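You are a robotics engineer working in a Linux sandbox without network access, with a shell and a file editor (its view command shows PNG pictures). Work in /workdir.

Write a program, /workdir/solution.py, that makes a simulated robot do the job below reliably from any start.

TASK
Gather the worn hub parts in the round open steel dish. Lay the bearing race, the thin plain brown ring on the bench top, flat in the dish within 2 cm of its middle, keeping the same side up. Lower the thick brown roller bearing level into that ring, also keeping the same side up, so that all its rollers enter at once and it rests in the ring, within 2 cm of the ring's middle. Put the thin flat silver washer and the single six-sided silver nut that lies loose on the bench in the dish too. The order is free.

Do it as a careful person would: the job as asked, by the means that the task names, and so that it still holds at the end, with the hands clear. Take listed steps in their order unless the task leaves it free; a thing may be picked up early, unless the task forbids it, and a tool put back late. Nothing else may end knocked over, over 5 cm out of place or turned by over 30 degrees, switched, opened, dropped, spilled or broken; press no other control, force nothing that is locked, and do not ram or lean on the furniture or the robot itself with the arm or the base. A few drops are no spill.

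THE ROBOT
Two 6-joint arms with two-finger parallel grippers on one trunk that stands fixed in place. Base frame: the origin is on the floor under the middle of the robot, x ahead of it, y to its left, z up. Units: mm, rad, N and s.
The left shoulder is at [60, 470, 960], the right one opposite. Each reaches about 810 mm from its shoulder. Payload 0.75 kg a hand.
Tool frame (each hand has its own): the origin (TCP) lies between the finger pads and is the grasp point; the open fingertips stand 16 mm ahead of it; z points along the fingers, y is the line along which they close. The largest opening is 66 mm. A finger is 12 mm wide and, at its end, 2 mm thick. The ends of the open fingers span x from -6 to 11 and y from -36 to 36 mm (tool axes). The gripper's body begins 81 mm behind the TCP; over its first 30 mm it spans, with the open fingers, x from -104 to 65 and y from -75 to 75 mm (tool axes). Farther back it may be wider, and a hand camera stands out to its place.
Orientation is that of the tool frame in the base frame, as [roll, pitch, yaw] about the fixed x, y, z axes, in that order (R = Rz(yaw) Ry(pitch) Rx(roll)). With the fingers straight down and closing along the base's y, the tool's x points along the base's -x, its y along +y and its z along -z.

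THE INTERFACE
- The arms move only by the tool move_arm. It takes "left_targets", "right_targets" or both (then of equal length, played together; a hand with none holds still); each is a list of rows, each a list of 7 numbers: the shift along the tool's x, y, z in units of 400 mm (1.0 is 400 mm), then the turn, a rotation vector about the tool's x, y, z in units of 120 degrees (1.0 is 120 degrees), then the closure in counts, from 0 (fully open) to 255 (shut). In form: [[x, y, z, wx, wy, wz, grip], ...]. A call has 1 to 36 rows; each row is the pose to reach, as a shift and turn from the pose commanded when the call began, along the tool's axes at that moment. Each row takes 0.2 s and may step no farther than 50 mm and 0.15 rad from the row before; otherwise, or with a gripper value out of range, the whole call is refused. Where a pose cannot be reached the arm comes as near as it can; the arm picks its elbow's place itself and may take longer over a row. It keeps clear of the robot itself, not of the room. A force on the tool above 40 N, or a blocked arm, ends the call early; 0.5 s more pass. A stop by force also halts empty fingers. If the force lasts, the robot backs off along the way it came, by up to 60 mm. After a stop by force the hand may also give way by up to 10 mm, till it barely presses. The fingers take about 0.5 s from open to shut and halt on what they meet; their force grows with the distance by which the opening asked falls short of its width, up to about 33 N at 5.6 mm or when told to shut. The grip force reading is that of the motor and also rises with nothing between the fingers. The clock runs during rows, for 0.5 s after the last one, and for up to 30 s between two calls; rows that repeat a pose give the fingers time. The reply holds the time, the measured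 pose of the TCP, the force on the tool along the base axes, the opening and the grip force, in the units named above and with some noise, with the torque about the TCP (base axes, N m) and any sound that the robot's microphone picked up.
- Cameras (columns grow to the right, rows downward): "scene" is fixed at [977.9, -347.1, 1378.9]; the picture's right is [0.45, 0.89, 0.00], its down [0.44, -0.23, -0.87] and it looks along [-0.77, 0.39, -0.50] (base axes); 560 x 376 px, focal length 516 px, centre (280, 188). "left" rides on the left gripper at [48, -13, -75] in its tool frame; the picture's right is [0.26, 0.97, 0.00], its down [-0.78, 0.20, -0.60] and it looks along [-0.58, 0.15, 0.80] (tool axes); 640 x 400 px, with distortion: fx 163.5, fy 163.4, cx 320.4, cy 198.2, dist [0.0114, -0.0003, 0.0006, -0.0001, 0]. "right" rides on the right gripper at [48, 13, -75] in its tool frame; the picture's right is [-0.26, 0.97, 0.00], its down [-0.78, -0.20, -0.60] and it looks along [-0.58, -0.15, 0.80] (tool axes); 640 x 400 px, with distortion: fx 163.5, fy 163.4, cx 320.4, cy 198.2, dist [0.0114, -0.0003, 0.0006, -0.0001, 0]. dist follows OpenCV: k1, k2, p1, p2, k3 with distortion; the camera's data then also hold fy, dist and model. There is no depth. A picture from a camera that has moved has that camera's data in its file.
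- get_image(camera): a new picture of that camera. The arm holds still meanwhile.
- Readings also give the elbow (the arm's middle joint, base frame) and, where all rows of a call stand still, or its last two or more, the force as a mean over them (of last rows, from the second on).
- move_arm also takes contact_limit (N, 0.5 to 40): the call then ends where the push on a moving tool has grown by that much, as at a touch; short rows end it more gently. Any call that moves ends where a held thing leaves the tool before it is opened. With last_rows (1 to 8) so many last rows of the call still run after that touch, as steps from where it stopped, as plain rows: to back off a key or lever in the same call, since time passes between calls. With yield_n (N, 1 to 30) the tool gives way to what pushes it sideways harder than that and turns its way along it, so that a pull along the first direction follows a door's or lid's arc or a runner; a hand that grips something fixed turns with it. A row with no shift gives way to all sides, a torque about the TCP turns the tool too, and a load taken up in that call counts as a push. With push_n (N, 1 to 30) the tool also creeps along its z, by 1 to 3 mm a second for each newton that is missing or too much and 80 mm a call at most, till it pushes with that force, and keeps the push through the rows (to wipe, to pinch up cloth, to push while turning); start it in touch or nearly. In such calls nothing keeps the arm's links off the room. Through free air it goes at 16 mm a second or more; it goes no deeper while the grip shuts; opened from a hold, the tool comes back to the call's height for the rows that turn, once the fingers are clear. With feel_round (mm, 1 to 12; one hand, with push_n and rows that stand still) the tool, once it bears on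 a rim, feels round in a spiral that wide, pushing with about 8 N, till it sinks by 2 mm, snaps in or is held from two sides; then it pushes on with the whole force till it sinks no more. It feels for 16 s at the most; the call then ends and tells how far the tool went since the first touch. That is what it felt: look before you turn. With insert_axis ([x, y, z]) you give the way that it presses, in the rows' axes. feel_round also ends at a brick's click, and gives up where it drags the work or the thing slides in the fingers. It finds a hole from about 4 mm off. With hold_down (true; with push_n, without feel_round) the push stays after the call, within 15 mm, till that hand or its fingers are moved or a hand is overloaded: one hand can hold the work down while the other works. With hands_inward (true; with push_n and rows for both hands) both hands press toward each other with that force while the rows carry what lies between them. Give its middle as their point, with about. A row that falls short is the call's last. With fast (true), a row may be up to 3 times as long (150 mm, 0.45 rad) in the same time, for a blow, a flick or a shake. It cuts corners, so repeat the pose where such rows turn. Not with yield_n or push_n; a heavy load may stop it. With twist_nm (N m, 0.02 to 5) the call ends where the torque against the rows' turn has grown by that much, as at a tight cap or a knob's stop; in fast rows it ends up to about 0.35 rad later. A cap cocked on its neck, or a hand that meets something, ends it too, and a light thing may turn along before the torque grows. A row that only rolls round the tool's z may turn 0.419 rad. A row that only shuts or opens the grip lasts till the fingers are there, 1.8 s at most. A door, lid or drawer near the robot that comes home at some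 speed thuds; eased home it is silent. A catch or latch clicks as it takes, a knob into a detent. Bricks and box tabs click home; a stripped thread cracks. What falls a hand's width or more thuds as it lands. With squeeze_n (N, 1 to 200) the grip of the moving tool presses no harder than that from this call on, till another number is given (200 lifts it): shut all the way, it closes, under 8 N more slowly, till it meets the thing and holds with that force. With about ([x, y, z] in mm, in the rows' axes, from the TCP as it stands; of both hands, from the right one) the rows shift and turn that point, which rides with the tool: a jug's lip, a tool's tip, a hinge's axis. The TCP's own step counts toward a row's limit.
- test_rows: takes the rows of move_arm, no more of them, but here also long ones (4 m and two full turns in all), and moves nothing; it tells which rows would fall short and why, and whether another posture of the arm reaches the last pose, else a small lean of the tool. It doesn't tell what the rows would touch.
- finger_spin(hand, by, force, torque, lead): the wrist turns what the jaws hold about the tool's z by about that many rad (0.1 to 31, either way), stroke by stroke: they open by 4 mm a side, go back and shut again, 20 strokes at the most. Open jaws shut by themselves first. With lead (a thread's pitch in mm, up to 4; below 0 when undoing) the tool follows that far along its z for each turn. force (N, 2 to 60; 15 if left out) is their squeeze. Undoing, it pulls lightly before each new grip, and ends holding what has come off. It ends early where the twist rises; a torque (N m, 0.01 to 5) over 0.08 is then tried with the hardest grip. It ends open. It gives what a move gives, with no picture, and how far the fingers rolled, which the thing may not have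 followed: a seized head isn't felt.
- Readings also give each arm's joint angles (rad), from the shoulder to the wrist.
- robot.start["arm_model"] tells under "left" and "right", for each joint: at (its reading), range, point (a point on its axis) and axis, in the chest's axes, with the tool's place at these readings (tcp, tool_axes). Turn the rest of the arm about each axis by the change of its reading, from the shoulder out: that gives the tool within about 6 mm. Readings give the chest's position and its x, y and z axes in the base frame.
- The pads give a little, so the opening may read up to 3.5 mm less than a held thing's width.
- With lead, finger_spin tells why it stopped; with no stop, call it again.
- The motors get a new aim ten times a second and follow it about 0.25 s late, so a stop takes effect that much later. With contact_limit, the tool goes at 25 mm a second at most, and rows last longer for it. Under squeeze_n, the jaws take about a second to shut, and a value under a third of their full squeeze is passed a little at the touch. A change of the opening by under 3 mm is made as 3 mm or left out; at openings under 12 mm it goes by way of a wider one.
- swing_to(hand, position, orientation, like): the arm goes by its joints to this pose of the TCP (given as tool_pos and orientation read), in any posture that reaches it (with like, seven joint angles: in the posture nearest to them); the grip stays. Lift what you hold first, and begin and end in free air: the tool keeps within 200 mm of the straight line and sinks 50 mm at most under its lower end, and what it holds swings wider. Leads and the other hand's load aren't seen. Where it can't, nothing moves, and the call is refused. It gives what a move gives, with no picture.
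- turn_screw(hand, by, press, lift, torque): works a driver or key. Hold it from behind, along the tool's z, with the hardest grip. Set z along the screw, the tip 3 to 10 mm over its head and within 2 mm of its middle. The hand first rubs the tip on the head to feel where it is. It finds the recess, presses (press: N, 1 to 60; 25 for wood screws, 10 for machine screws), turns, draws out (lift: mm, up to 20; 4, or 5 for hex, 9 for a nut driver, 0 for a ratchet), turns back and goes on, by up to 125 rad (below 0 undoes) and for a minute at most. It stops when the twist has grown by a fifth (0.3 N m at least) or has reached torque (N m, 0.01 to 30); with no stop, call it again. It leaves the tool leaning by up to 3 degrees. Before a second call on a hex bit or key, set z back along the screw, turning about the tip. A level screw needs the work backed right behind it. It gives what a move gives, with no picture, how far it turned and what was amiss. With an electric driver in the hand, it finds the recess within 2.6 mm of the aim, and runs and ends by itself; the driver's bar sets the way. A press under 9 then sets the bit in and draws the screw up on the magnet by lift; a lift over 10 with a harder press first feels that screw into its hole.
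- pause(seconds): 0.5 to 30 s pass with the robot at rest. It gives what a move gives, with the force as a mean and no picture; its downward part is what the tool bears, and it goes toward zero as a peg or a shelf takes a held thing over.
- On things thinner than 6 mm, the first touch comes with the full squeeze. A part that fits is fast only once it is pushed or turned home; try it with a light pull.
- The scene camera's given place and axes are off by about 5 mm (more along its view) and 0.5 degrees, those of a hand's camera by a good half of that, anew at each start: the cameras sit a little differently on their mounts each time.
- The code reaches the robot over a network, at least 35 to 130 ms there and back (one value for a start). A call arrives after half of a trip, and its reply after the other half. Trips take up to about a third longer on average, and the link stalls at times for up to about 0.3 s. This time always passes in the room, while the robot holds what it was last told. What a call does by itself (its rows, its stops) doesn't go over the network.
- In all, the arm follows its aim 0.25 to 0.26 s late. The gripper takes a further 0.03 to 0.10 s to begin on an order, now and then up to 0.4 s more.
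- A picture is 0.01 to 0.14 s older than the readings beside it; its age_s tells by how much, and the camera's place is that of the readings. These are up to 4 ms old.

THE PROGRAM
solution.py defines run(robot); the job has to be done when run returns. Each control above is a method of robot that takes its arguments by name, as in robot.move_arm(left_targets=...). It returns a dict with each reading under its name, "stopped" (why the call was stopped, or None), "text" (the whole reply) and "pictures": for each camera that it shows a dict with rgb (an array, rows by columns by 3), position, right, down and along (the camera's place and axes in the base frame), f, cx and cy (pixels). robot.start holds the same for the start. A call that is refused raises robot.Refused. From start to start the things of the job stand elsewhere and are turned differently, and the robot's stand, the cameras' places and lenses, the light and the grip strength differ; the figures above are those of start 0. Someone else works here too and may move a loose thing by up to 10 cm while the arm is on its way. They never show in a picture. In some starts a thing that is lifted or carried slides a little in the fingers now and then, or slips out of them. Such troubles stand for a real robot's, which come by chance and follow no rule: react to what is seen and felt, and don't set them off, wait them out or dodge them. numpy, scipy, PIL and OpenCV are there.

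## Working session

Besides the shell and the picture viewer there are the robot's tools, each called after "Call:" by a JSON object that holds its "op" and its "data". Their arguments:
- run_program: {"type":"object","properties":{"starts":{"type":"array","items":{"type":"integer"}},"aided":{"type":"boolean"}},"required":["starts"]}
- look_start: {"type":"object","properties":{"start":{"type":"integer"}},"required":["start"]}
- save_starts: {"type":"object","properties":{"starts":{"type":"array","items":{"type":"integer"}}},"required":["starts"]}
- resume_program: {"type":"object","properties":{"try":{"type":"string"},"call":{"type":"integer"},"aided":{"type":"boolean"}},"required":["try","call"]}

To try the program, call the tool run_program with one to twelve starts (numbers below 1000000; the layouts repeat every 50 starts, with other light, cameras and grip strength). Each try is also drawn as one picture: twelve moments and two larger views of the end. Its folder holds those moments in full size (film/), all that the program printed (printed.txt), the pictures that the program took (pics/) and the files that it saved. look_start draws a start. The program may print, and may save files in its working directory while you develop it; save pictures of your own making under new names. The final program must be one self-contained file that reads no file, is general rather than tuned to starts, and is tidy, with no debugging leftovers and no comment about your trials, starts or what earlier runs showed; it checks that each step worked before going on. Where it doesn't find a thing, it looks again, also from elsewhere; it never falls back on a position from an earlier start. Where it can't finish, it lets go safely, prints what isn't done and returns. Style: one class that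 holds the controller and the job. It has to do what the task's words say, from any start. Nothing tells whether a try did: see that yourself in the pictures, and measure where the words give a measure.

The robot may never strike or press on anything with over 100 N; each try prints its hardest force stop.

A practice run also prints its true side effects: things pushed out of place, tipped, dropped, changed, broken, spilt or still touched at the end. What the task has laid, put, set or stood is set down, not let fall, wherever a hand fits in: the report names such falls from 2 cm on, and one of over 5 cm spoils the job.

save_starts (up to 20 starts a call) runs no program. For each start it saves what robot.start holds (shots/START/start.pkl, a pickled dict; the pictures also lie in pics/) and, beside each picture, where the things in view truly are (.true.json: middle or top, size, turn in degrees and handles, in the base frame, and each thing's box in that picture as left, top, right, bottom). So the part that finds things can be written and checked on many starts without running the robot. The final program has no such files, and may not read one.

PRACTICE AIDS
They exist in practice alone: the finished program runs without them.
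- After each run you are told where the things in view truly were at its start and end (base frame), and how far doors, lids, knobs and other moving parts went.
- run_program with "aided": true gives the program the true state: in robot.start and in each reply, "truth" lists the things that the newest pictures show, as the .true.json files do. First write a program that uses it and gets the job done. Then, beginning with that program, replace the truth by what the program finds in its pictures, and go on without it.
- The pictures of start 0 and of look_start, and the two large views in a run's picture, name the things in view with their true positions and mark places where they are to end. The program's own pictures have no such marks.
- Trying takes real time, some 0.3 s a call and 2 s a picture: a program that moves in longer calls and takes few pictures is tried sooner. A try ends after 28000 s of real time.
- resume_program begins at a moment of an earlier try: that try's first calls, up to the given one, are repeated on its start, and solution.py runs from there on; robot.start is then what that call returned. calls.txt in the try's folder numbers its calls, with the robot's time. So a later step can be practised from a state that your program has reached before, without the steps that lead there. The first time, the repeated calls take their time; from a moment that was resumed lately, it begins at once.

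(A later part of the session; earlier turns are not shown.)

View /workdir/runs/049_start31/film.png

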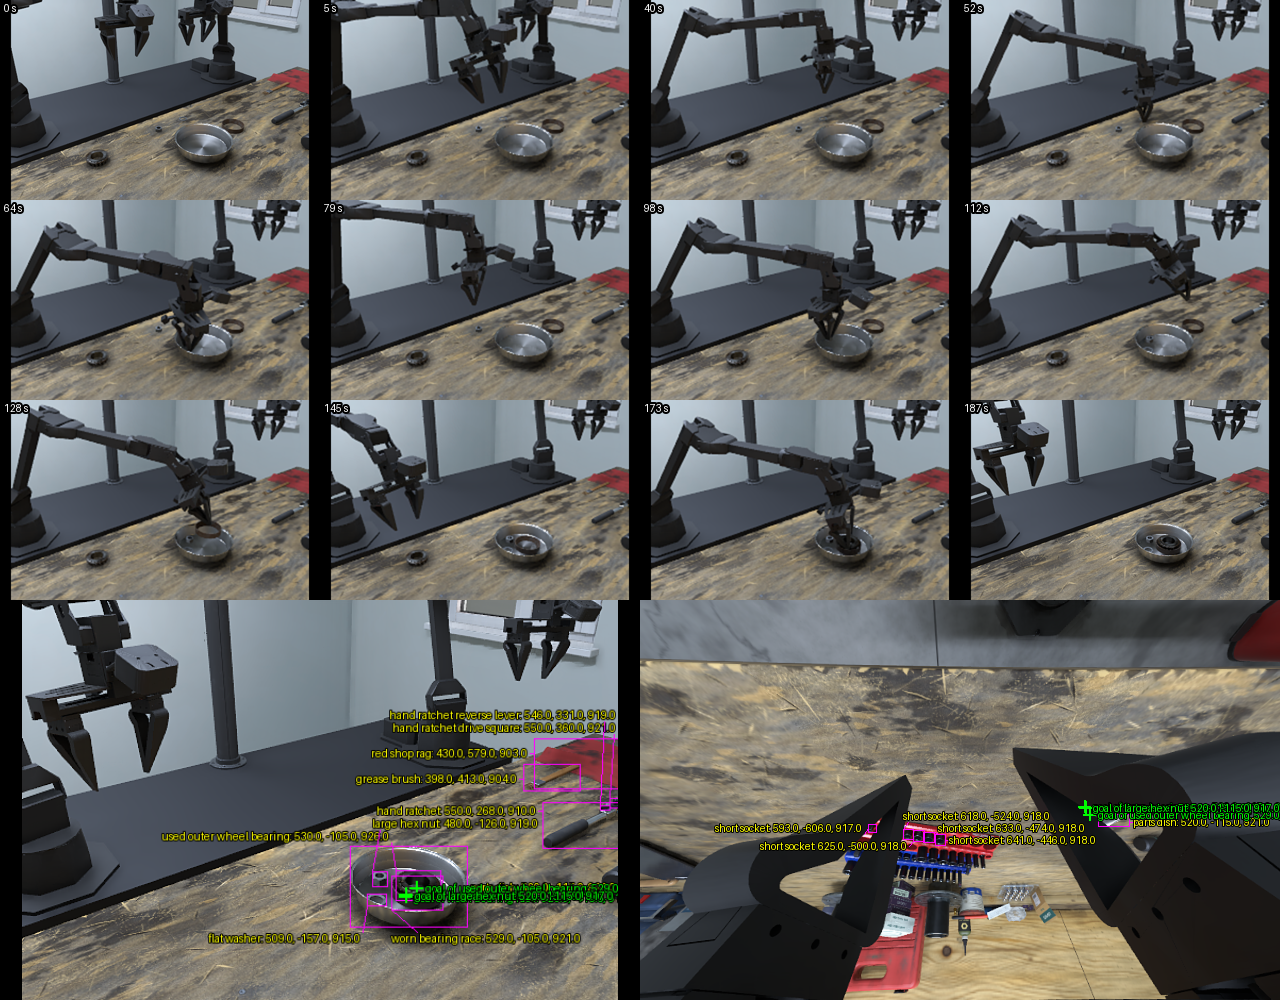

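Call:
{"op": "run_program", "data": {"starts": [32,33,34,35,36,37,38,39,40,41]}}

```text
start 32: the program ran to its end; ended at 194 s after 102 calls; force stops 0; side effects: none; picture: runs/050_start32/film.png
truly, at the start (base frame, mm): worn bearing race middle [369.0, -81.0, 907.0], turned -38.0 degrees; dish top [520.0, -57.0, 914.0], turned 16.0 degrees; used outer wheel bearing middle [448.0, -308.0, 908.0], turned 58.0 degrees; flat washer middle [366.0, 5.0, 901.0], turned 94.0 degrees; parts dish middle [520.0, -57.0, 921.0], turned 16.0 degrees; large hex nut middle [370.0, -200.0, 905.0], turned -90.0 degrees; red shop rag middle [430.0, 529.0, 903.0], its own corners [[311.0, 644.0, 901.0], [316.0, 417.0, 901.0], [549.0, 418.0, 901.0], [550.0, 644.0, 901.0]], 97% lying open; grease brush middle [398.0, 363.0, 904.0], turned -89.0 degrees; hub dust cap middle [610.0, 530.0, 920.0], turned -90.0 degrees; hand ratchet drive square middle [550.0, 310.0, 921.0], turned to -0.0 degrees (shut 0.0, open 360.0); hub dust cap middle [630.0, 620.0, 920.0], turned -90.0 degrees; cordless ratchet drive square middle [680.0, 350.0, 931.0], turned to 0.0 degrees (shut 0.0, open 360.0); hand ratchet middle [550.0, 218.0, 910.0], turned -90.0 degrees; cordless ratchet middle [680.0, 239.0, 921.0], turned 100.0 degrees; cordless ratchet trigger middle [680.0, 190.0, 946.0], slid to -0.0 (shut 0.0, open 4.0)
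truly, at the end (base frame, mm): worn bearing race middle [519.0, -59.0, 921.0], turned -19.0 degrees; dish top [520.0, -57.0, 914.0], turned 16.0 degrees; used outer wheel bearing middle [519.0, -59.0, 926.0], turned 57.0 degrees; flat washer middle [555.0, -23.0, 915.0], turned 87.0 degrees; parts dish middle [520.0, -57.0, 921.0], turned 16.0 degrees; large hex nut middle [521.0, -10.0, 919.0], turned -115.0 degrees; grease brush middle [398.0, 363.0, 904.0], turned -89.0 degrees; red shop rag middle [430.0, 529.0, 903.0], its own corners [[311.0, 644.0, 901.0], [316.0, 417.0, 901.0], [549.0, 418.0, 901.0], [550.0, 644.0, 901.0]], 97% lying open; hand ratchet drive square middle [550.0, 310.0, 921.0], turned to -0.0 degrees (shut 0.0, open 360.0); hand ratchet reverse lever middle [546.0, 281.0, 919.0], turned to -30.0 degrees (shut -30.0, open 30.0); hand ratchet middle [550.0, 218.0, 910.0], turned -90.0 degrees; hub dust cap middle [610.0, 530.0, 920.0], turned -90.0 degrees; short socket middle [641.0, -496.0, 918.0], turned -103.0 degrees; short socket middle [633.0, -524.0, 918.0], turned -105.0 degrees; short socket middle [604.0, -616.0, 917.0], turned -107.0 degrees; cordless ratchet drive square middle [680.0, 350.0, 931.0], turned to 0.0 degrees (shut 0.0, open 360.0)
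truly, parts that move: hand ratchet drive square turns from 0 (shut) to 360 (open) degrees: -0 at the start, -0 to -0 on the way, -0 at the end; cordless ratchet drive square turns from 0 (shut) to 360 (open) degrees: 0 at the start, 0 to 0 on the way, 0 at the end; cordless ratchet trigger slides from 0 (shut) to 4 (open) mm: -0 at the start, -0 to -0 on the way, -0 at the end; hand ratchet reverse lever turns from -30 (shut) to 30 (open) degrees: -30 at the start, -30 to -30 on the way, -30 at the end
All parts are in the dish.

start 33: the program ran to its end; ended at 197 s after 106 calls; force stops 0; side effects: none; picture: runs/050_start33/film.png
truly, at the start (base frame, mm): worn bearing race middle [484.0, 252.0, 907.0], turned -98.0 degrees; dish top [436.0, 20.0, 914.0], turned 5.0 degrees; used outer wheel bearing middle [414.0, -154.0, 908.0], turned -98.0 degrees; flat washer middle [262.0, 243.0, 901.0], turned 120.0 degrees; parts dish middle [436.0, 20.0, 921.0], turned 5.0 degrees; large hex nut middle [320.0, 50.0, 905.0], turned -90.0 degrees; short socket middle [543.0, -406.0, 917.0], turned -111.0 degrees; short socket middle [549.0, -386.0, 917.0], turned -131.0 degrees; short socket middle [554.0, -366.0, 917.0], turned -107.0 degrees; short socket middle [560.0, -345.0, 917.0], turned -139.0 degrees; short socket middle [568.0, -324.0, 918.0], turned -35.0 degrees; short socket middle [575.0, -300.0, 918.0], turned -109.0 degrees; hand ratchet middle [500.0, 468.0, 910.0], turned -90.0 degrees; small drive adapter middle [637.0, -495.0, 917.0], turned -64.0 degrees; large drive adapter middle [643.0, -474.0, 922.0], turned -62.0 degrees; short socket middle [583.0, -274.0, 918.0], turned -105.0 degrees
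truly, at the end (base frame, mm): worn bearing race middle [447.0, 17.0, 921.0], turned -116.0 degrees; dish top [436.0, 20.0, 914.0], turned 5.0 degrees; used outer wheel bearing middle [447.0, 17.0, 926.0], turned -88.0 degrees; flat washer middle [398.0, 41.0, 915.0], turned 133.0 degrees; parts dish middle [436.0, 20.0, 921.0], turned 5.0 degrees; large hex nut middle [450.0, 68.0, 919.0], turned -44.0 degrees; hand ratchet middle [500.0, 468.0, 910.0], turned -90.0 degrees; short socket middle [543.0, -406.0, 917.0], turned -111.0 degrees; short socket middle [549.0, -386.0, 917.0], turned -131.0 degrees; short socket middle [554.0, -366.0, 917.0], turned -107.0 degrees; short socket middle [560.0, -345.0, 917.0], turned -139.0 degrees; short socket middle [568.0, -324.0, 918.0], turned -35.0 degrees; short socket middle [575.0, -300.0, 918.0], turned -109.0 degrees; short socket middle [583.0, -274.0, 918.0], turned -105.0 degrees; deep socket middle [619.0, -292.0, 935.0], turned -85.0 degrees; short socket middle [591.0, -246.0, 918.0], turned -103.0 degrees
truly, parts that move: cordless ratchet trigger slides from 0 (shut) to 4 (open) mm: -0 at the start, -0 to -0 on the way, -0 at the end; hand ratchet drive square turns from 0 (shut) to 360 (open) degrees: -0 at the start, -0 to -0 on the way, -0 at the end
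All parts are in the dish.

start 34: the program ran to its end; ended at 201 s after 112 calls; force stops 0; side effects: none; picture: runs/050_start34/film.png
truly, at the start (base frame, mm): worn bearing race middle [524.0, 60.0, 907.0], turned -33.0 degrees; dish top [526.0, -88.0, 914.0], turned -92.0 degrees; used outer wheel bearing middle [492.0, -214.0, 908.0], turned -10.0 degrees; flat washer middle [417.0, 7.0, 901.0], turned 160.0 degrees; parts dish middle [526.0, -88.0, 921.0], turned -92.0 degrees; large hex nut middle [370.0, -150.0, 905.0], turned -90.0 degrees; red shop rag middle [430.0, 579.0, 903.0], its own corners [[311.0, 694.0, 901.0], [316.0, 467.0, 901.0], [549.0, 468.0, 901.0], [550.0, 694.0, 901.0]], 97% lying open; grease brush middle [399.0, 413.0, 904.0], turned -89.0 degrees; hub dust cap middle [610.0, 580.0, 920.0], turned -90.0 degrees; hub dust cap middle [630.0, 670.0, 920.0], turned -90.0 degrees; hand ratchet drive square middle [550.0, 360.0, 921.0], turned to -0.0 degrees (shut 0.0, open 360.0)
truly, at the end (base frame, mm): worn bearing race middle [525.0, -98.0, 921.0], turned -29.0 degrees; dish top [526.0, -88.0, 914.0], turned -92.0 degrees; used outer wheel bearing middle [525.0, -98.0, 926.0], turned -1.0 degrees; flat washer middle [550.0, -47.0, 915.0], turned 165.0 degrees; parts dish middle [526.0, -88.0, 921.0], turned -92.0 degrees; large hex nut middle [573.0, -87.0, 919.0], turned -79.0 degrees; grease brush middle [399.0, 413.0, 904.0], turned -89.0 degrees; red shop rag middle [430.0, 579.0, 903.0], its own corners [[311.0, 694.0, 901.0], [316.0, 467.0, 901.0], [549.0, 468.0, 901.0], [550.0, 694.0, 901.0]], 97% lying open; hand ratchet drive square middle [550.0, 360.0, 921.0], turned to -0.0 degrees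 (shut 0.0, open 360.0); hand ratchet middle [550.0, 268.0, 910.0], turned -90.0 degrees; short socket middle [624.0, -500.0, 918.0], turned -109.0 degrees; short socket middle [633.0, -474.0, 918.0], turned -105.0 degrees; short socket middle [618.0, -524.0, 918.0], turned -35.0 degrees; short socket middle [641.0, -446.0, 918.0], turned -103.0 degrees; short socket middle [610.0, -545.0, 917.0], turned -139.0 degrees; short socket middle [604.0, -566.0, 917.0], turned -107.0 degrees
truly, parts that move: hand ratchet drive square turns from 0 (shut) to 360 (open) degrees: -0 at the start, -0 to -0 on the way, -0 at the end; hand ratchet reverse lever turns from -30 (shut) to 30 (open) degrees: -30 at the start, -30 to -30 on the way, -30 at the end; cordless ratchet trigger slides from 0 (shut) to 4 (open) mm: -0 at the start, -0 to -0 on the way, -0 at the end; cordless ratchet drive square turns from 0 (shut) to 360 (open) degrees: 0 at the start, 0 to 0 on the way, 0 at the end; cordless ratchet reverse lever turns from -30 (shut) to 30 (open) degrees: -30 at the start, -30 to -30 on the way, -30 at the end; universal joint head turns from -28 (shut) to 28 (open) degrees: 13 at the start, 13 to 13 on the way, 13 at the end
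All parts are in the dish.

start 35: the program ran to its end; ended at 377 s after 178 calls; force stops 0; side effects: none; picture: runs/050_start35/film.png
truly, at the start (base frame, mm): worn bearing race middle [376.0, -4.0, 907.0], turned -122.0 degrees; dish top [474.0, -225.0, 914.0], turned 0.0 degrees; used outer wheel bearing middle [347.0, -373.0, 908.0], turned -92.0 degrees; flat washer middle [304.0, -28.0, 901.0], turned -99.0 degrees; parts dish middle [474.0, -225.0, 921.0], turned 0.0 degrees; large hex nut middle [320.0, -200.0, 905.0], turned -90.0 degrees; red shop rag middle [380.0, 529.0, 903.0], its own corners [[261.0, 644.0, 901.0], [266.0, 417.0, 901.0], [499.0, 418.0, 901.0], [500.0, 644.0, 901.0]], 97% lying open; grease brush middle [349.0, 363.0, 904.0], turned -89.0 degrees; hand ratchet drive square middle [500.0, 310.0, 921.0], turned to -0.0 degrees (shut 0.0, open 360.0); hub dust cap middle [560.0, 530.0, 920.0], turned -90.0 degrees; short socket middle [591.0, -496.0, 918.0], turned -103.0 degrees; short socket middle [583.0, -524.0, 918.0], turned -105.0 degrees; short socket middle [574.0, -550.0, 918.0], turned -109.0 degrees; short socket middle [568.0, -574.0, 918.0], turned -35.0 degrees; deep socket middle [644.0, -464.0, 935.0], turned 65.0 degrees; deep socket middle [636.0, -488.0, 935.0], turned -83.0 degrees
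truly, at the end (base frame, mm): worn bearing race middle [500.0, -272.0, 921.0], turned -142.0 degrees; dish top [489.0, -271.0, 914.0], turned -14.0 degrees; used outer wheel bearing middle [500.0, -272.0, 926.0], turned -91.0 degrees; flat washer middle [447.0, -283.0, 915.0], turned -148.0 degrees; parts dish middle [489.0, -271.0, 921.0], turned -14.0 degrees; large hex nut middle [513.0, -231.0, 919.0], turned -77.0 degrees; grease brush middle [349.0, 363.0, 904.0], turned -89.0 degrees; red shop rag middle [380.0, 529.0, 903.0], its own corners [[261.0, 644.0, 901.0], [266.0, 417.0, 901.0], [499.0, 418.0, 901.0], [500.0, 644.0, 901.0]], 97% lying open; hand ratchet drive square middle [500.0, 310.0, 921.0], turned to -0.0 degrees (shut 0.0, open 360.0); hand ratchet reverse lever middle [496.0, 281.0, 919.0], turned to -30.0 degrees (shut -30.0, open 30.0); hand ratchet middle [500.0, 218.0, 910.0], turned -90.0 degrees; hub dust cap middle [560.0, 530.0, 920.0], turned -90.0 degrees; short socket middle [591.0, -496.0, 918.0], turned -103.0 degrees; short socket middle [583.0, -524.0, 918.0], turned -105.0 degrees; cordless ratchet drive square middle [630.0, 350.0, 931.0], turned to 0.0 degrees (shut 0.0, open 360.0); socket tray middle [604.0, -518.0, 919.0], turned -105.0 degrees
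truly, parts that move: hand ratchet drive square turns from 0 (shut) to 360 (open) degrees: -0 at the start, -0 to -0 on the way, -0 at the end; cordless ratchet drive square turns from 0 (shut) to 360 (open) degrees: 0 at the start, 0 to 0 on the way, 0 at the end; hand ratchet reverse lever turns from -30 (shut) to 30 (open) degrees: -30 at the start, -30 to -30 on the way, -30 at the end; cordless ratchet trigger slides from 0 (shut) to 4 (open) mm: -0 at the start, -0 to -0 on the way, -0 at the end; cordless ratchet reverse lever turns from -30 (shut) to 30 (open) degrees: -30 at the start, -30 to -30 on the way, -30 at the end
All parts are in the dish.

start 36: the program ran to its end; ended at 189 s after 105 calls; force stops 0; side effects: none; picture: runs/050_start36/film.png
truly, at the start (base frame, mm): worn bearing race middle [450.0, 210.0, 907.0], turned -90.0 degrees; dish top [485.0, 82.0, 914.0], turned 3.0 degrees; used outer wheel bearing middle [334.0, -113.0, 908.0], turned -25.0 degrees; flat washer middle [329.0, 26.0, 901.0], turned -41.0 degrees; parts dish middle [485.0, 82.0, 921.0], turned 3.0 degrees; large hex nut middle [370.0, 0.0, 905.0], turned -90.0 degrees; hand ratchet middle [550.0, 418.0, 910.0], turned -90.0 degrees; grease brush middle [398.0, 563.0, 904.0], turned -89.0 degrees
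truly, at the end (base frame, mm): worn bearing race middle [488.0, 73.0, 921.0], turned -94.0 degrees; dish top [485.0, 82.0, 914.0], turned 3.0 degrees; used outer wheel bearing middle [488.0, 72.0, 926.0], turned -3.0 degrees; flat washer middle [463.0, 122.0, 915.0], turned -46.0 degrees; parts dish middle [485.0, 82.0, 921.0], turned 3.0 degrees; large hex nut middle [536.0, 80.0, 919.0], turned 0.0 degrees; grease brush middle [398.0, 563.0, 904.0], turned -89.0 degrees; hand ratchet middle [550.0, 418.0, 910.0], turned -90.0 degrees; short socket middle [593.0, -456.0, 917.0], turned -111.0 degrees; short socket middle [599.0, -436.0, 917.0], turned -131.0 degrees; short socket middle [604.0, -416.0, 917.0], turned -107.0 degrees; short socket middle [610.0, -395.0, 917.0], turned -139.0 degrees; short socket middle [618.0, -374.0, 918.0], turned -35.0 degrees; short socket middle [625.0, -350.0, 918.0], turned -109.0 degrees; short socket middle [633.0, -324.0, 918.0], turned -105.0 degrees; short socket middle [641.0, -296.0, 918.0], turned -103.0 degrees
truly, parts that move: hand ratchet reverse lever turns from -30 (shut) to 30 (open) degrees: -30 at the start, -30 to -30 on the way, -30 at the end; cordless ratchet trigger slides from 0 (shut) to 4 (open) mm: -0 at the start, -0 to -0 on the way, -0 at the end; hand ratchet drive square turns from 0 (shut) to 360 (open) degrees: -0 at the start, -0 to -0 on the way, -0 at the end
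All parts are in the dish.

start 37: the program ran to its end; ended at 264 s after 145 calls; force stops 0; side effects: none; picture: runs/050_start37/film.png
truly, at the start (base frame, mm): worn bearing race middle [322.0, 49.0, 907.0], turned -21.0 degrees; dish top [481.0, -93.0, 914.0], turned -75.0 degrees; used outer wheel bearing middle [449.0, -254.0, 908.0], turned -3.0 degrees; flat washer middle [306.0, -33.0, 901.0], turned -87.0 degrees; parts dish middle [481.0, -93.0, 921.0], turned -75.0 degrees; large hex nut middle [320.0, -150.0, 905.0], turned -90.0 degrees; grease brush middle [349.0, 413.0, 904.0], turned -89.0 degrees; red shop rag middle [380.0, 579.0, 903.0], its own corners [[261.0, 694.0, 901.0], [266.0, 467.0, 901.0], [499.0, 468.0, 901.0], [500.0, 694.0, 901.0]], 97% lying open; hand ratchet drive square middle [500.0, 360.0, 921.0], turned to -0.0 degrees (shut 0.0, open 360.0); hub dust cap middle [560.0, 580.0, 920.0], turned -90.0 degrees; cordless ratchet drive square middle [630.0, 400.0, 931.0], turned to 0.0 degrees (shut 0.0, open 360.0); hand ratchet middle [500.0, 268.0, 910.0], turned -90.0 degrees; cordless ratchet reverse lever middle [626.0, 369.0, 929.0], turned to -30.0 degrees (shut -30.0, open 30.0); hub dust cap middle [580.0, 670.0, 920.0], turned -90.0 degrees; cordless ratchet middle [630.0, 289.0, 921.0], turned 100.0 degrees; cordless ratchet trigger middle [630.0, 240.0, 946.0], slid to -0.0 (shut 0.0, open 4.0)
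truly, at the end (base frame, mm): worn bearing race middle [493.0, -85.0, 921.0], turned -28.0 degrees; dish top [481.0, -93.0, 914.0], turned -75.0 degrees; used outer wheel bearing middle [493.0, -85.0, 926.0], turned 9.0 degrees; parts dish middle [481.0, -93.0, 921.0], turned -75.0 degrees; large hex nut middle [437.0, -93.0, 919.0], turned -116.0 degrees; grease brush middle [349.0, 413.0, 904.0], turned -89.0 degrees; hand ratchet drive square middle [500.0, 360.0, 921.0], turned to -0.0 degrees (shut 0.0, open 360.0); hand ratchet reverse lever middle [496.0, 331.0, 919.0], turned to -30.0 degrees (shut -30.0, open 30.0); red shop rag middle [380.0, 579.0, 903.0], its own corners [[261.0, 694.0, 901.0], [266.0, 467.0, 901.0], [499.0, 468.0, 901.0], [500.0, 694.0, 901.0]], 97% lying open; hand ratchet middle [500.0, 268.0, 910.0], turned -90.0 degrees; short socket middle [583.0, -474.0, 918.0], turned -105.0 degrees; short socket middle [574.0, -500.0, 918.0], turned -109.0 degrees; short socket middle [591.0, -446.0, 918.0], turned -103.0 degrees; short socket middle [568.0, -524.0, 918.0], turned -35.0 degrees; socket tray middle [604.0, -468.0, 919.0], turned -105.0 degrees; hub dust cap middle [560.0, 580.0, 920.0], turned -90.0 degrees
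truly, parts that move: hand ratchet drive square turns from 0 (shut) to 360 (open) degrees: -0 at the start, -0 to -0 on the way, -0 at the end; cordless ratchet drive square turns from 0 (shut) to 360 (open) degrees: 0 at the start, 0 to 0 on the way, 0 at the end; cordless ratchet reverse lever turns from -30 (shut) to 30 (open) degrees: -30 at the start, -30 to -30 on the way, -30 at the end; cordless ratchet trigger slides from 0 (shut) to 4 (open) mm: -0 at the start, -0 to -0 on the way, -0 at the end; hand ratchet reverse lever turns from -30 (shut) to 30 (open) degrees: -30 at the start, -30 to -30 on the way, -30 at the end
All parts are in the dish.

start 38: the program ran to its end; ended at 179 s after 101 calls; force stops 0; side effects: none; picture: runs/050_start38/film.png
truly, at the start (base frame, mm): worn bearing race middle [503.0, -27.0, 907.0], turned -138.0 degrees; used outer wheel bearing middle [328.0, -228.0, 908.0], turned 6.0 degrees; flat washer middle [387.0, 31.0, 901.0], turned -35.0 degrees; parts dish middle [506.0, -178.0, 921.0], turned -91.0 degrees; large hex nut middle [370.0, -150.0, 905.0], turned -90.0 degrees; grease brush middle [398.0, 413.0, 904.0], turned -89.0 degrees; red shop rag middle [430.0, 579.0, 903.0], its own corners [[311.0, 694.0, 901.0], [316.0, 467.0, 901.0], [549.0, 468.0, 901.0], [550.0, 694.0, 901.0]], 97% lying open; hand ratchet drive square middle [550.0, 360.0, 921.0], turned to -0.0 degrees (shut 0.0, open 360.0); hand ratchet reverse lever middle [546.0, 331.0, 919.0], turned to -30.0 degrees (shut -30.0, open 30.0); hub dust cap middle [610.0, 580.0, 920.0], turned -90.0 degrees; hand ratchet middle [550.0, 268.0, 910.0], turned -90.0 degrees; cordless ratchet drive square middle [680.0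, 400.0, 931.0], turned to 0.0 degrees (shut 0.0, open 360.0); hub dust cap middle [630.0, 670.0, 920.0], turned -90.0 degrees; short socket middle [641.0, -446.0, 918.0], turned -103.0 degrees; short socket middle [633.0, -474.0, 918.0], turned -105.0 degrees; cordless ratchet middle [680.0, 289.0, 921.0], turned 100.0 degrees
truly, at the end (base frame, mm): worn bearing race middle [515.0, -184.0, 921.0], turned -152.0 degrees; dish top [506.0, -178.0, 914.0], turned -92.0 degrees; used outer wheel bearing middle [515.0, -183.0, 926.0], turned -5.0 degrees; parts dish middle [506.0, -178.0, 921.0], turned -92.0 degrees; grease brush middle [398.0, 413.0, 904.0], turned -89.0 degrees; red shop rag middle [430.0, 579.0, 903.0], its own corners [[311.0, 694.0, 901.0], [316.0, 467.0, 901.0], [549.0, 468.0, 901.0], [550.0, 694.0, 901.0]], 97% lying open; hand ratchet drive square middle [550.0, 360.0, 921.0], turned to -0.0 degrees (shut 0.0, open 360.0); hand ratchet reverse lever middle [546.0, 331.0, 919.0], turned to -30.0 degrees (shut -30.0, open 30.0); hand ratchet middle [550.0, 268.0, 910.0], turned -90.0 degrees; short socket middle [625.0, -500.0, 918.0], turned -109.0 degrees; short socket middle [633.0, -474.0, 918.0], turned -105.0 degrees; short socket middle [618.0, -524.0, 918.0], turned -35.0 degrees; short socket middle [641.0, -446.0, 918.0], turned -103.0 degrees; short socket middle [610.0, -545.0, 917.0], turned -139.0 degrees; short socket middle [593.0, -606.0, 917.0], turned -111.0 degrees; hub dust cap middle [610.0, 580.0, 920.0], turned -90.0 degrees
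truly, parts that move: hand ratchet drive square turns from 0 (shut) to 360 (open) degrees: -0 at the start, -0 to -0 on the way, -0 at the end; hand ratchet reverse lever turns from -30 (shut) to 30 (open) degrees: -30 at the start, -30 to -30 on the way, -30 at the end; cordless ratchet drive square turns from 0 (shut) to 360 (open) degrees: 0 at the start, 0 to 0 on the way, 0 at the end; cordless ratchet trigger slides from 0 (shut) to 4 (open) mm: -0 at the start, -0 to -0 on the way, -0 at the end; cordless ratchet reverse lever turns from -30 (shut) to 30 (open) degrees: -30 at the start, -30 to -30 on the way, -30 at the end
All parts are in the dish.

start 39: the program ran to its end; ended at 188 s after 103 calls; force stops 0; side effects: none; picture: runs/050_start39/film.png
truly, at the start (base frame, mm): worn bearing race middle [426.0, 148.0, 907.0], turned 11.0 degrees; dish top [490.0, -7.0, 914.0], turned -151.0 degrees; used outer wheel bearing middle [293.0, -192.0, 908.0], turned -112.0 degrees; flat washer middle [321.0, 143.0, 901.0], turned 135.0 degrees; parts dish middle [490.0, -7.0, 921.0], turned -151.0 degrees; large hex nut middle [320.0, -50.0, 905.0], turned -90.0 degrees; hand ratchet middle [500.0, 368.0, 910.0], turned -90.0 degrees; battery pack middle [630.0, 249.0, 921.0], turned 97.0 degrees; cordless ratchet trigger middle [630.0, 340.0, 946.0], slid to -0.0 (shut 0.0, open 4.0); grease brush middle [349.0, 513.0, 904.0], turned -89.0 degrees; cordless ratchet middle [630.0, 389.0, 921.0], turned 100.0 degrees; short socket middle [591.0, -346.0, 918.0], turned -103.0 degrees
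truly, at the end (base frame, mm): worn bearing race middle [492.0, -4.0, 921.0], turned -18.0 degrees; dish top [491.0, -7.0, 914.0], turned -150.0 degrees; used outer wheel bearing middle [492.0, -4.0, 926.0], turned -135.0 degrees; flat washer middle [526.0, -40.0, 915.0], turned 149.0 degrees; parts dish middle [491.0, -7.0, 921.0], turned -150.0 degrees; large hex nut middle [526.0, 28.0, 919.0], turned -72.0 degrees; grease brush middle [349.0, 513.0, 904.0], turned -89.0 degrees; hand ratchet middle [500.0, 368.0, 910.0], turned -90.0 degrees; short socket middle [554.0, -466.0, 917.0], turned -107.0 degrees; short socket middle [560.0, -445.0, 917.0], turned -139.0 degrees; short socket middle [549.0, -486.0, 917.0], turned -131.0 degrees; short socket middle [568.0, -424.0, 918.0], turned -35.0 degrees; short socket middle [543.0, -506.0, 917.0], turned -111.0 degrees; short socket middle [574.0, -400.0, 918.0], turned -109.0 degrees; short socket middle [583.0, -374.0, 918.0], turned -105.0 degrees; short socket middle [591.0, -346.0, 918.0], turned -103.0 degrees
truly, parts that move: cordless ratchet trigger slides from 0 (shut) to 4 (open) mm: -0 at the start, -0 to -0 on the way, -0 at the end; universal joint head turns from -28 (shut) to 28 (open) degrees: 13 at the start, 13 to 13 on the way, 13 at the end; hand ratchet reverse lever turns from -30 (shut) to 30 (open) degrees: -30 at the start, -30 to -30 on the way, -30 at the end; hand ratchet drive square turns from 0 (shut) to 360 (open) degrees: -0 at the start, -0 to -0 on the way, -0 at the end
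All parts are in the dish.

start 40: the program ran to its end; ended at 183 s after 100 calls; force stops 0; side effects: none; picture: runs/050_start40/film.png
truly, at the start (base frame, mm): worn bearing race middle [343.0, 106.0, 907.0], turned 5.0 degrees; dish top [481.0, -30.0, 914.0], turned -12.0 degrees; used outer wheel bearing middle [408.0, -220.0, 908.0], turned -151.0 degrees; flat washer middle [288.0, 41.0, 901.0], turned 58.0 degrees; parts dish middle [481.0, -30.0, 921.0], turned -12.0 degrees; large hex nut middle [320.0, -100.0, 905.0], turned -90.0 degrees; hand ratchet middle [500.0, 318.0, 910.0], turned -90.0 degrees; short socket middle [591.0, -396.0, 918.0], turned -103.0 degrees; battery pack middle [630.0, 199.0, 921.0], turned 97.0 degrees; deep socket middle [669.0, -280.0, 935.0], turned 45.0 degrees; deep socket middle [664.0, -300.0, 935.0], turned 15.0 degrees; deep socket middle [658.0, -321.0, 935.0], turned 95.0 degrees; short socket middle [583.0, -424.0, 918.0], turned -105.0 degrees; deep socket middle [652.0, -342.0, 935.0], turned 25.0 degrees; deep socket middle [644.0, -364.0, 935.0], turned 65.0 degrees; deep socket middle [636.0, -388.0, 935.0], turned -83.0 degrees
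truly, at the end (base frame, mm): worn bearing race middle [489.0, -21.0, 921.0], turned -13.0 degrees; dish top [481.0, -30.0, 914.0], turned -12.0 degrees; used outer wheel bearing middle [489.0, -21.0, 926.0], turned -100.0 degrees; flat washer middle [449.0, -62.0, 915.0], turned 32.0 degrees; parts dish middle [481.0, -30.0, 921.0], turned -12.0 degrees; large hex nut middle [517.0, -66.0, 919.0], turned -48.0 degrees; short socket middle [568.0, -474.0, 918.0], turned -35.0 degrees; short socket middle [560.0, -495.0, 917.0], turned -139.0 degrees; short socket middle [574.0, -450.0, 918.0], turned -109.0 degrees; short socket middle [554.0, -516.0, 917.0], turned -107.0 degrees; short socket middle [583.0, -424.0, 918.0], turned -105.0 degrees; short socket middle [591.0, -396.0, 918.0], turned -103.0 degrees; socket tray middle [604.0, -418.0, 919.0], turned -105.0 degrees; deep socket middle [618.0, -442.0, 935.0], turned -85.0 degrees; deep socket middle [628.0, -415.0, 935.0], turned -113.0 degrees; deep socket middle [636.0, -388.0, 935.0], turned -83.0 degrees
truly, parts that move: universal joint head turns from -28 (shut) to 28 (open) degrees: 13 at the start, 13 to 13 on the way, 13 at the end; cordless ratchet trigger slides from 0 (shut) to 4 (open) mm: -0 at the start, -0 to -0 on the way, -0 at the end; hand ratchet reverse lever turns from -30 (shut) to 30 (open) degrees: -30 at the start, -30 to -30 on the way, -30 at the end; hand ratchet drive square turns from 0 (shut) to 360 (open) degrees: -0 at the start, -0 to -0 on the way, -0 at the end; cordless ratchet reverse lever turns from -30 (shut) to 30 (open) degrees: -30 at the start, -30 to -30 on the way, -30 at the end; cordless ratchet drive square turns from 0 (shut) to 360 (open) degrees: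 0 at the start, 0 to 0 on the way, 0 at the end
All parts are in the dish.

start 41: the program ran to its end; ended at 205 s after 117 calls; force stops 0; side effects: none; picture: runs/050_start41/film.png
truly, at the start (base frame, mm): worn bearing race middle [527.0, 104.0, 907.0], turned -173.0 degrees; dish top [528.0, -67.0, 914.0], turned -165.0 degrees; used outer wheel bearing middle [371.0, -198.0, 908.0], turned -65.0 degrees; flat washer middle [370.0, -34.0, 901.0], turned 19.0 degrees; parts dish middle [528.0, -67.0, 921.0], turned -165.0 degrees; large hex nut middle [370.0, -100.0, 905.0], turned -90.0 degrees; hand ratchet middle [550.0, 318.0, 910.0], turned -90.0 degrees
truly, at the end (base frame, mm): worn bearing race middle [522.0, -70.0, 921.0], turned -143.0 degrees; dish top [528.0, -67.0, 914.0], turned -165.0 degrees; used outer wheel bearing middle [522.0, -70.0, 926.0], turned -85.0 degrees; flat washer middle [552.0, -25.0, 915.0], turned 17.0 degrees; parts dish middle [528.0, -67.0, 921.0], turned -165.0 degrees; large hex nut middle [578.0, -53.0, 919.0], turned -82.0 degrees; grease brush middle [399.0, 463.0, 904.0], turned -89.0 degrees; hand ratchet reverse lever middle [546.0, 381.0, 919.0], turned to -30.0 degrees (shut -30.0, open 30.0); hand ratchet drive square middle [550.0, 410.0, 921.0], turned to -0.0 degrees (shut 0.0, open 360.0); hand ratchet middle [550.0, 318.0, 910.0], turned -90.0 degrees; red shop rag middle [430.0, 629.0, 903.0], its own corners [[311.0, 744.0, 901.0], [316.0, 517.0, 901.0], [549.0, 518.0, 901.0], [550.0, 744.0, 901.0]], 97% lying open; short socket middle [610.0, -495.0, 917.0], turned -139.0 degrees; short socket middle [618.0, -474.0, 918.0], turned -35.0 degrees; short socket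 middle [604.0, -516.0, 917.0], turned -107.0 degrees; short socket middle [624.0, -450.0, 918.0], turned -109.0 degrees; short socket middle [599.0, -536.0, 917.0], turned -131.0 degrees
truly, parts that move: universal joint head turns from -28 (shut) to 28 (open) degrees: 13 at the start, 13 to 13 on the way, 13 at the end; hand ratchet reverse lever turns from -30 (shut) to 30 (open) degrees: -30 at the start, -30 to -30 on the way, -30 at the end; hand ratchet drive square turns from 0 (shut) to 360 (open) degrees: -0 at the start, -0 to -0 on the way, -0 at the end; cordless ratchet trigger slides from 0 (shut) to 4 (open) mm: -0 at the start, -0 to -0 on the way, -0 at the end; cordless ratchet reverse lever turns from -30 (shut) to 30 (open) degrees: -30 at the start, -30 to -30 on the way, -30 at the end; cordless ratchet drive square turns from 0 (shut) to 360 (open) degrees: 0 at the start, 0 to 0 on the way, 0 at the end
All parts are in the dish.
```

```bash
cd /workdir && cat tools/pv.py; for s in 35 37 38 41 34; do echo == $s; grep get_image runs/050_start$s/calls.txt | awk '{printf "%s ", $1}'; echo; done; head -20 runs/050_start35/calls.txt | cut -c1-200; ls runs/050_start35/pics | head
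```

```text
import sys,cv2,glob,numpy as np,json
run=sys.argv[1]
calls=[int(l.split()[0]) for l in open(run+'/calls.txt') if 'get_image' in l]
pics=sorted(f for f in glob.glob(run+'/pics/*.png') if '/000_' not in f)
ims=[]
for n in sys.argv[2:]:
    f=pics[calls.index(int(n))]; im=cv2.resize(cv2.imread(f),(640,400)); cv2.putText(im,n+' '+f.split('/')[-1],(5,15),0,0.5,(0,255,255)); ims.append(im)
if len(ims)%2: ims.append(ims[0]*0)
cv2.imwrite('/tmp/o.png',np.vstack([np.hstack(ims[i:i+2]) for i in range(0,len(ims),2)]))
print(len(calls),len(pics))
== 35
1 3 5 7 10 12 14 17 19 27 29 35 37 39 46 48 54 56 58 70 72 74 76 89 91 93 95 98 100 102 104 106 108 111 113 115 117 120 122 124 126 129 131 140 143 146 152 154 156 164 166 172 175 177 
== 37
1 3 5 7 10 12 14 17 19 23 25 33 41 43 45 47 55 57 63 65 67 74 76 82 84 86 97 99 101 103 110 114 120 122 124 131 133 139 142 144 
== 38
1 3 5 7 10 12 14 17 19 27 29 35 37 39 46 48 55 57 59 66 69 75 77 79 86 88 95 98 100 
== 41
1 3 5 7 10 12 14 17 19 27 29 35 37 39 46 48 54 57 59 68 72 73 78 84 91 94 96 103 105 111 114 116 
== 34
1 3 5 7 10 12 14 17 19 27 29 35 37 39 46 49 55 57 59 64 66 76 78 79 85 88 90 97 100 106 109 111 
1 0.1 s get_image
2 2.3 s move_arm
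3 2.3 s get_image
4 3.9 s move_arm
5 4.0 s get_image
6 5.6 s move_arm
7 5.6 s get_image
8 8.4 s move_arm
9 13.0 s move_arm
10 13.1 s get_image
11 14.7 s move_arm
12 14.7 s get_image
13 16.3 s move_arm
14 16.4 s get_image
15 19.2 s move_arm
16 41.3 s move_arm
17 41.3 s get_image
18 44.8 s move_arm
19 44.9 s get_image
20 47.2 s move_arm
000_left.json
000_left.png
000_right.json
000_right.png
000_scene.json
000_scene.png
001_scene.json
001_scene.png
003_right.json
003_right.png
```

View /workdir/runs/050_start35/film.png

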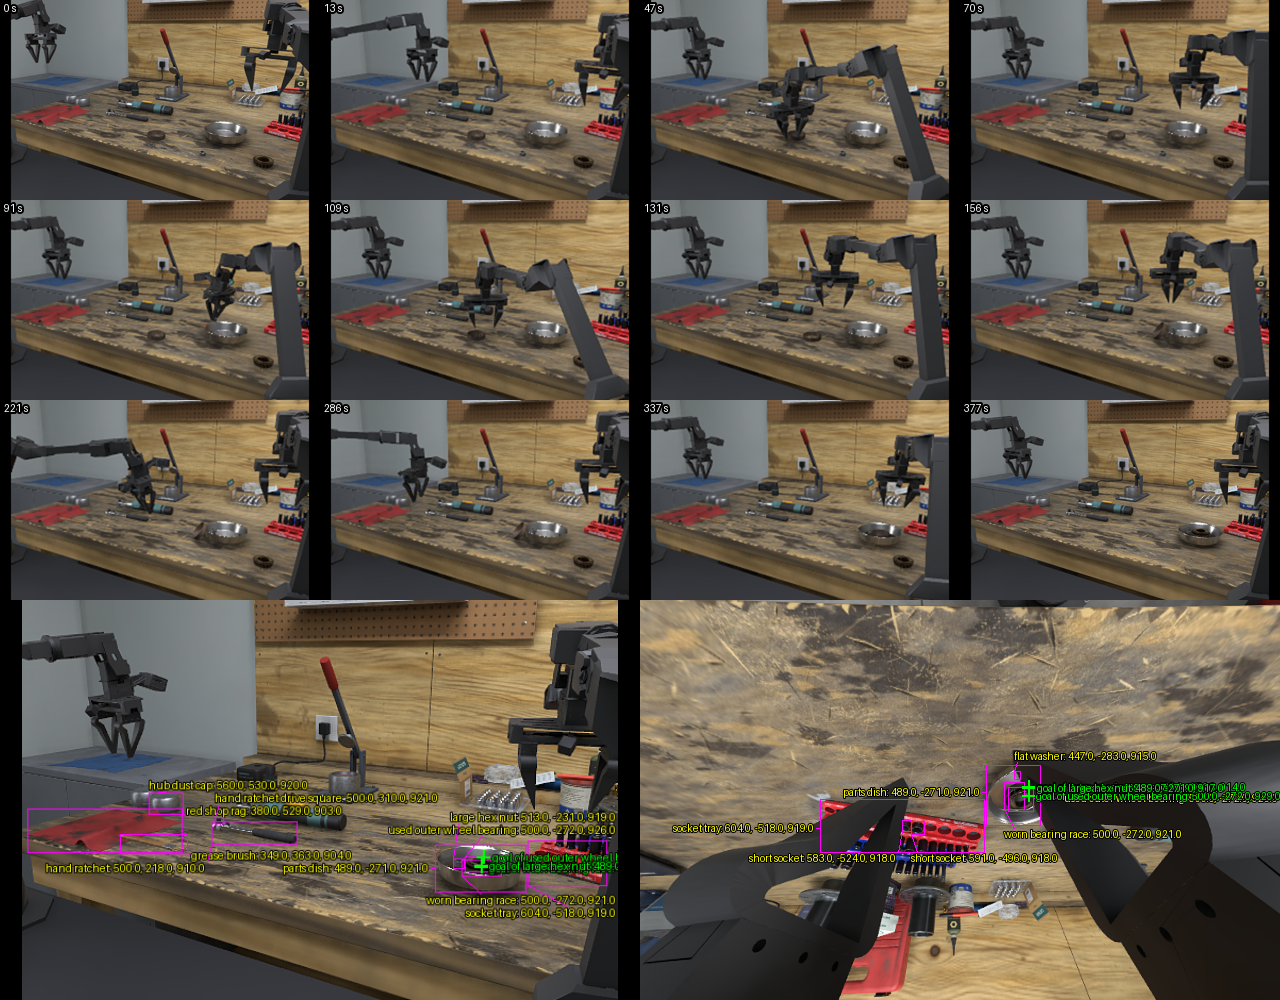

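```bash
cd /workdir && sed -n 68,178p runs/050_start35/calls.txt | tr '\n' ';'; python3 tools/pv.py runs/050_start35 76 89 91 93 126 129 && cp /tmp/o.png /tmp/a.png; python3 tools/pv.py runs/050_start35 131 140 143 146 152 154; ls runs/050_start35/film
```

```text
68 125.5 s move_arm;69 127.7 s move_arm;70 127.7 s get_image;71 131.5 s move_arm;72 131.5 s get_image;73 135.6 s move_arm;74 135.7 s get_image;75 139.1 s move_arm;76 139.2 s get_image;77 141.5 s move_arm;78 143.0 s move_arm;79 144.4 s move_arm;80 145.6 s move_arm;81 147.7 s move_arm;82 148.7 s move_arm;83 151.4 s move_arm;84 152.5 s move_arm;85 153.9 s move_arm;86 156.2 s move_arm;87 157.6 s move_arm;88 159.5 s move_arm;89 159.6 s get_image;90 163.4 s move_arm;91 163.4 s get_image;92 179.6 s move_arm;93 179.6 s get_image;94 183.4 s move_arm;95 183.5 s get_image;96 187.3 s move_arm;97 192.1 s move_arm;98 192.1 s get_image;99 195.7 s move_arm;100 195.8 s get_image;101 221.3 s move_arm;102 221.3 s get_image;103 225.1 s move_arm;104 225.1 s get_image;105 232.8 s move_arm;106 232.8 s get_image;107 236.7 s move_arm;108 236.8 s get_image;109 246.5 s move_arm;110 248.8 s move_arm;111 248.9 s get_image;112 252.9 s move_arm;113 252.9 s get_image;114 263.8 s move_arm;115 263.8 s get_image;116 267.6 s move_arm;117 267.7 s get_image;118 279.1 s move_arm;119 281.6 s move_arm;120 281.7 s get_image;121 285.7 s move_arm;122 285.7 s get_image;123 290.7 s move_arm;124 290.7 s get_image;125 294.7 s move_arm;126 294.7 s get_image;127 299.4 s move_arm;128 303.1 s move_arm;129 303.2 s get_image;130 306.6 s move_arm;131 306.6 s get_image;132 309.4 s move_arm;133 311.0 s move_arm;134 312.1 s move_arm;135 313.5 s move_arm;136 314.6 s move_arm;137 315.8 s move_arm;138 316.8 s move_arm;139 320.1 s move_arm;140 320.2 s get_image;141 322.3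 s move_arm;142 323.9 s move_arm;143 323.9 s get_image;144 326.1 s move_arm;145 327.7 s move_arm;146 327.7 s get_image;147 330.4 s move_arm;148 331.3 s move_arm;149 332.5 s move_arm;150 335.5 s move_arm;151 337.0 s move_arm;152 337.1 s get_image;153 340.8 s move_arm;154 340.8 s get_image;155 343.8 s move_arm;156 343.9 s get_image;157 345.8 s move_arm;158 347.4 s move_arm;159 348.3 s move_arm;160 349.7 s move_arm;161 350.9 s move_arm;162 352.6 s move_arm;163 355.8 s move_arm;164 355.8 s get_image;165 358.4 s move_arm;166 358.4 s get_image;167 360.5 s move_arm;168 362.1 s move_arm;169 363.0 s move_arm;170 364.4 s move_arm;171 365.7 s move_arm;172 365.8 s get_image;173 369.0 s move_arm;174 370.2 s move_arm;175 370.2 s get_image;176 373.4 s move_arm;177 373.4 s get_image;178 377.4 s move_arm;54 54
54 54
00_0s.png
01_13s.png
02_47s.png
03_70s.png
04_91s.png
05_109s.png
06_131s.png
07_156s.png
08_221s.png
09_286s.png
10_337s.png
11_377s.png
```

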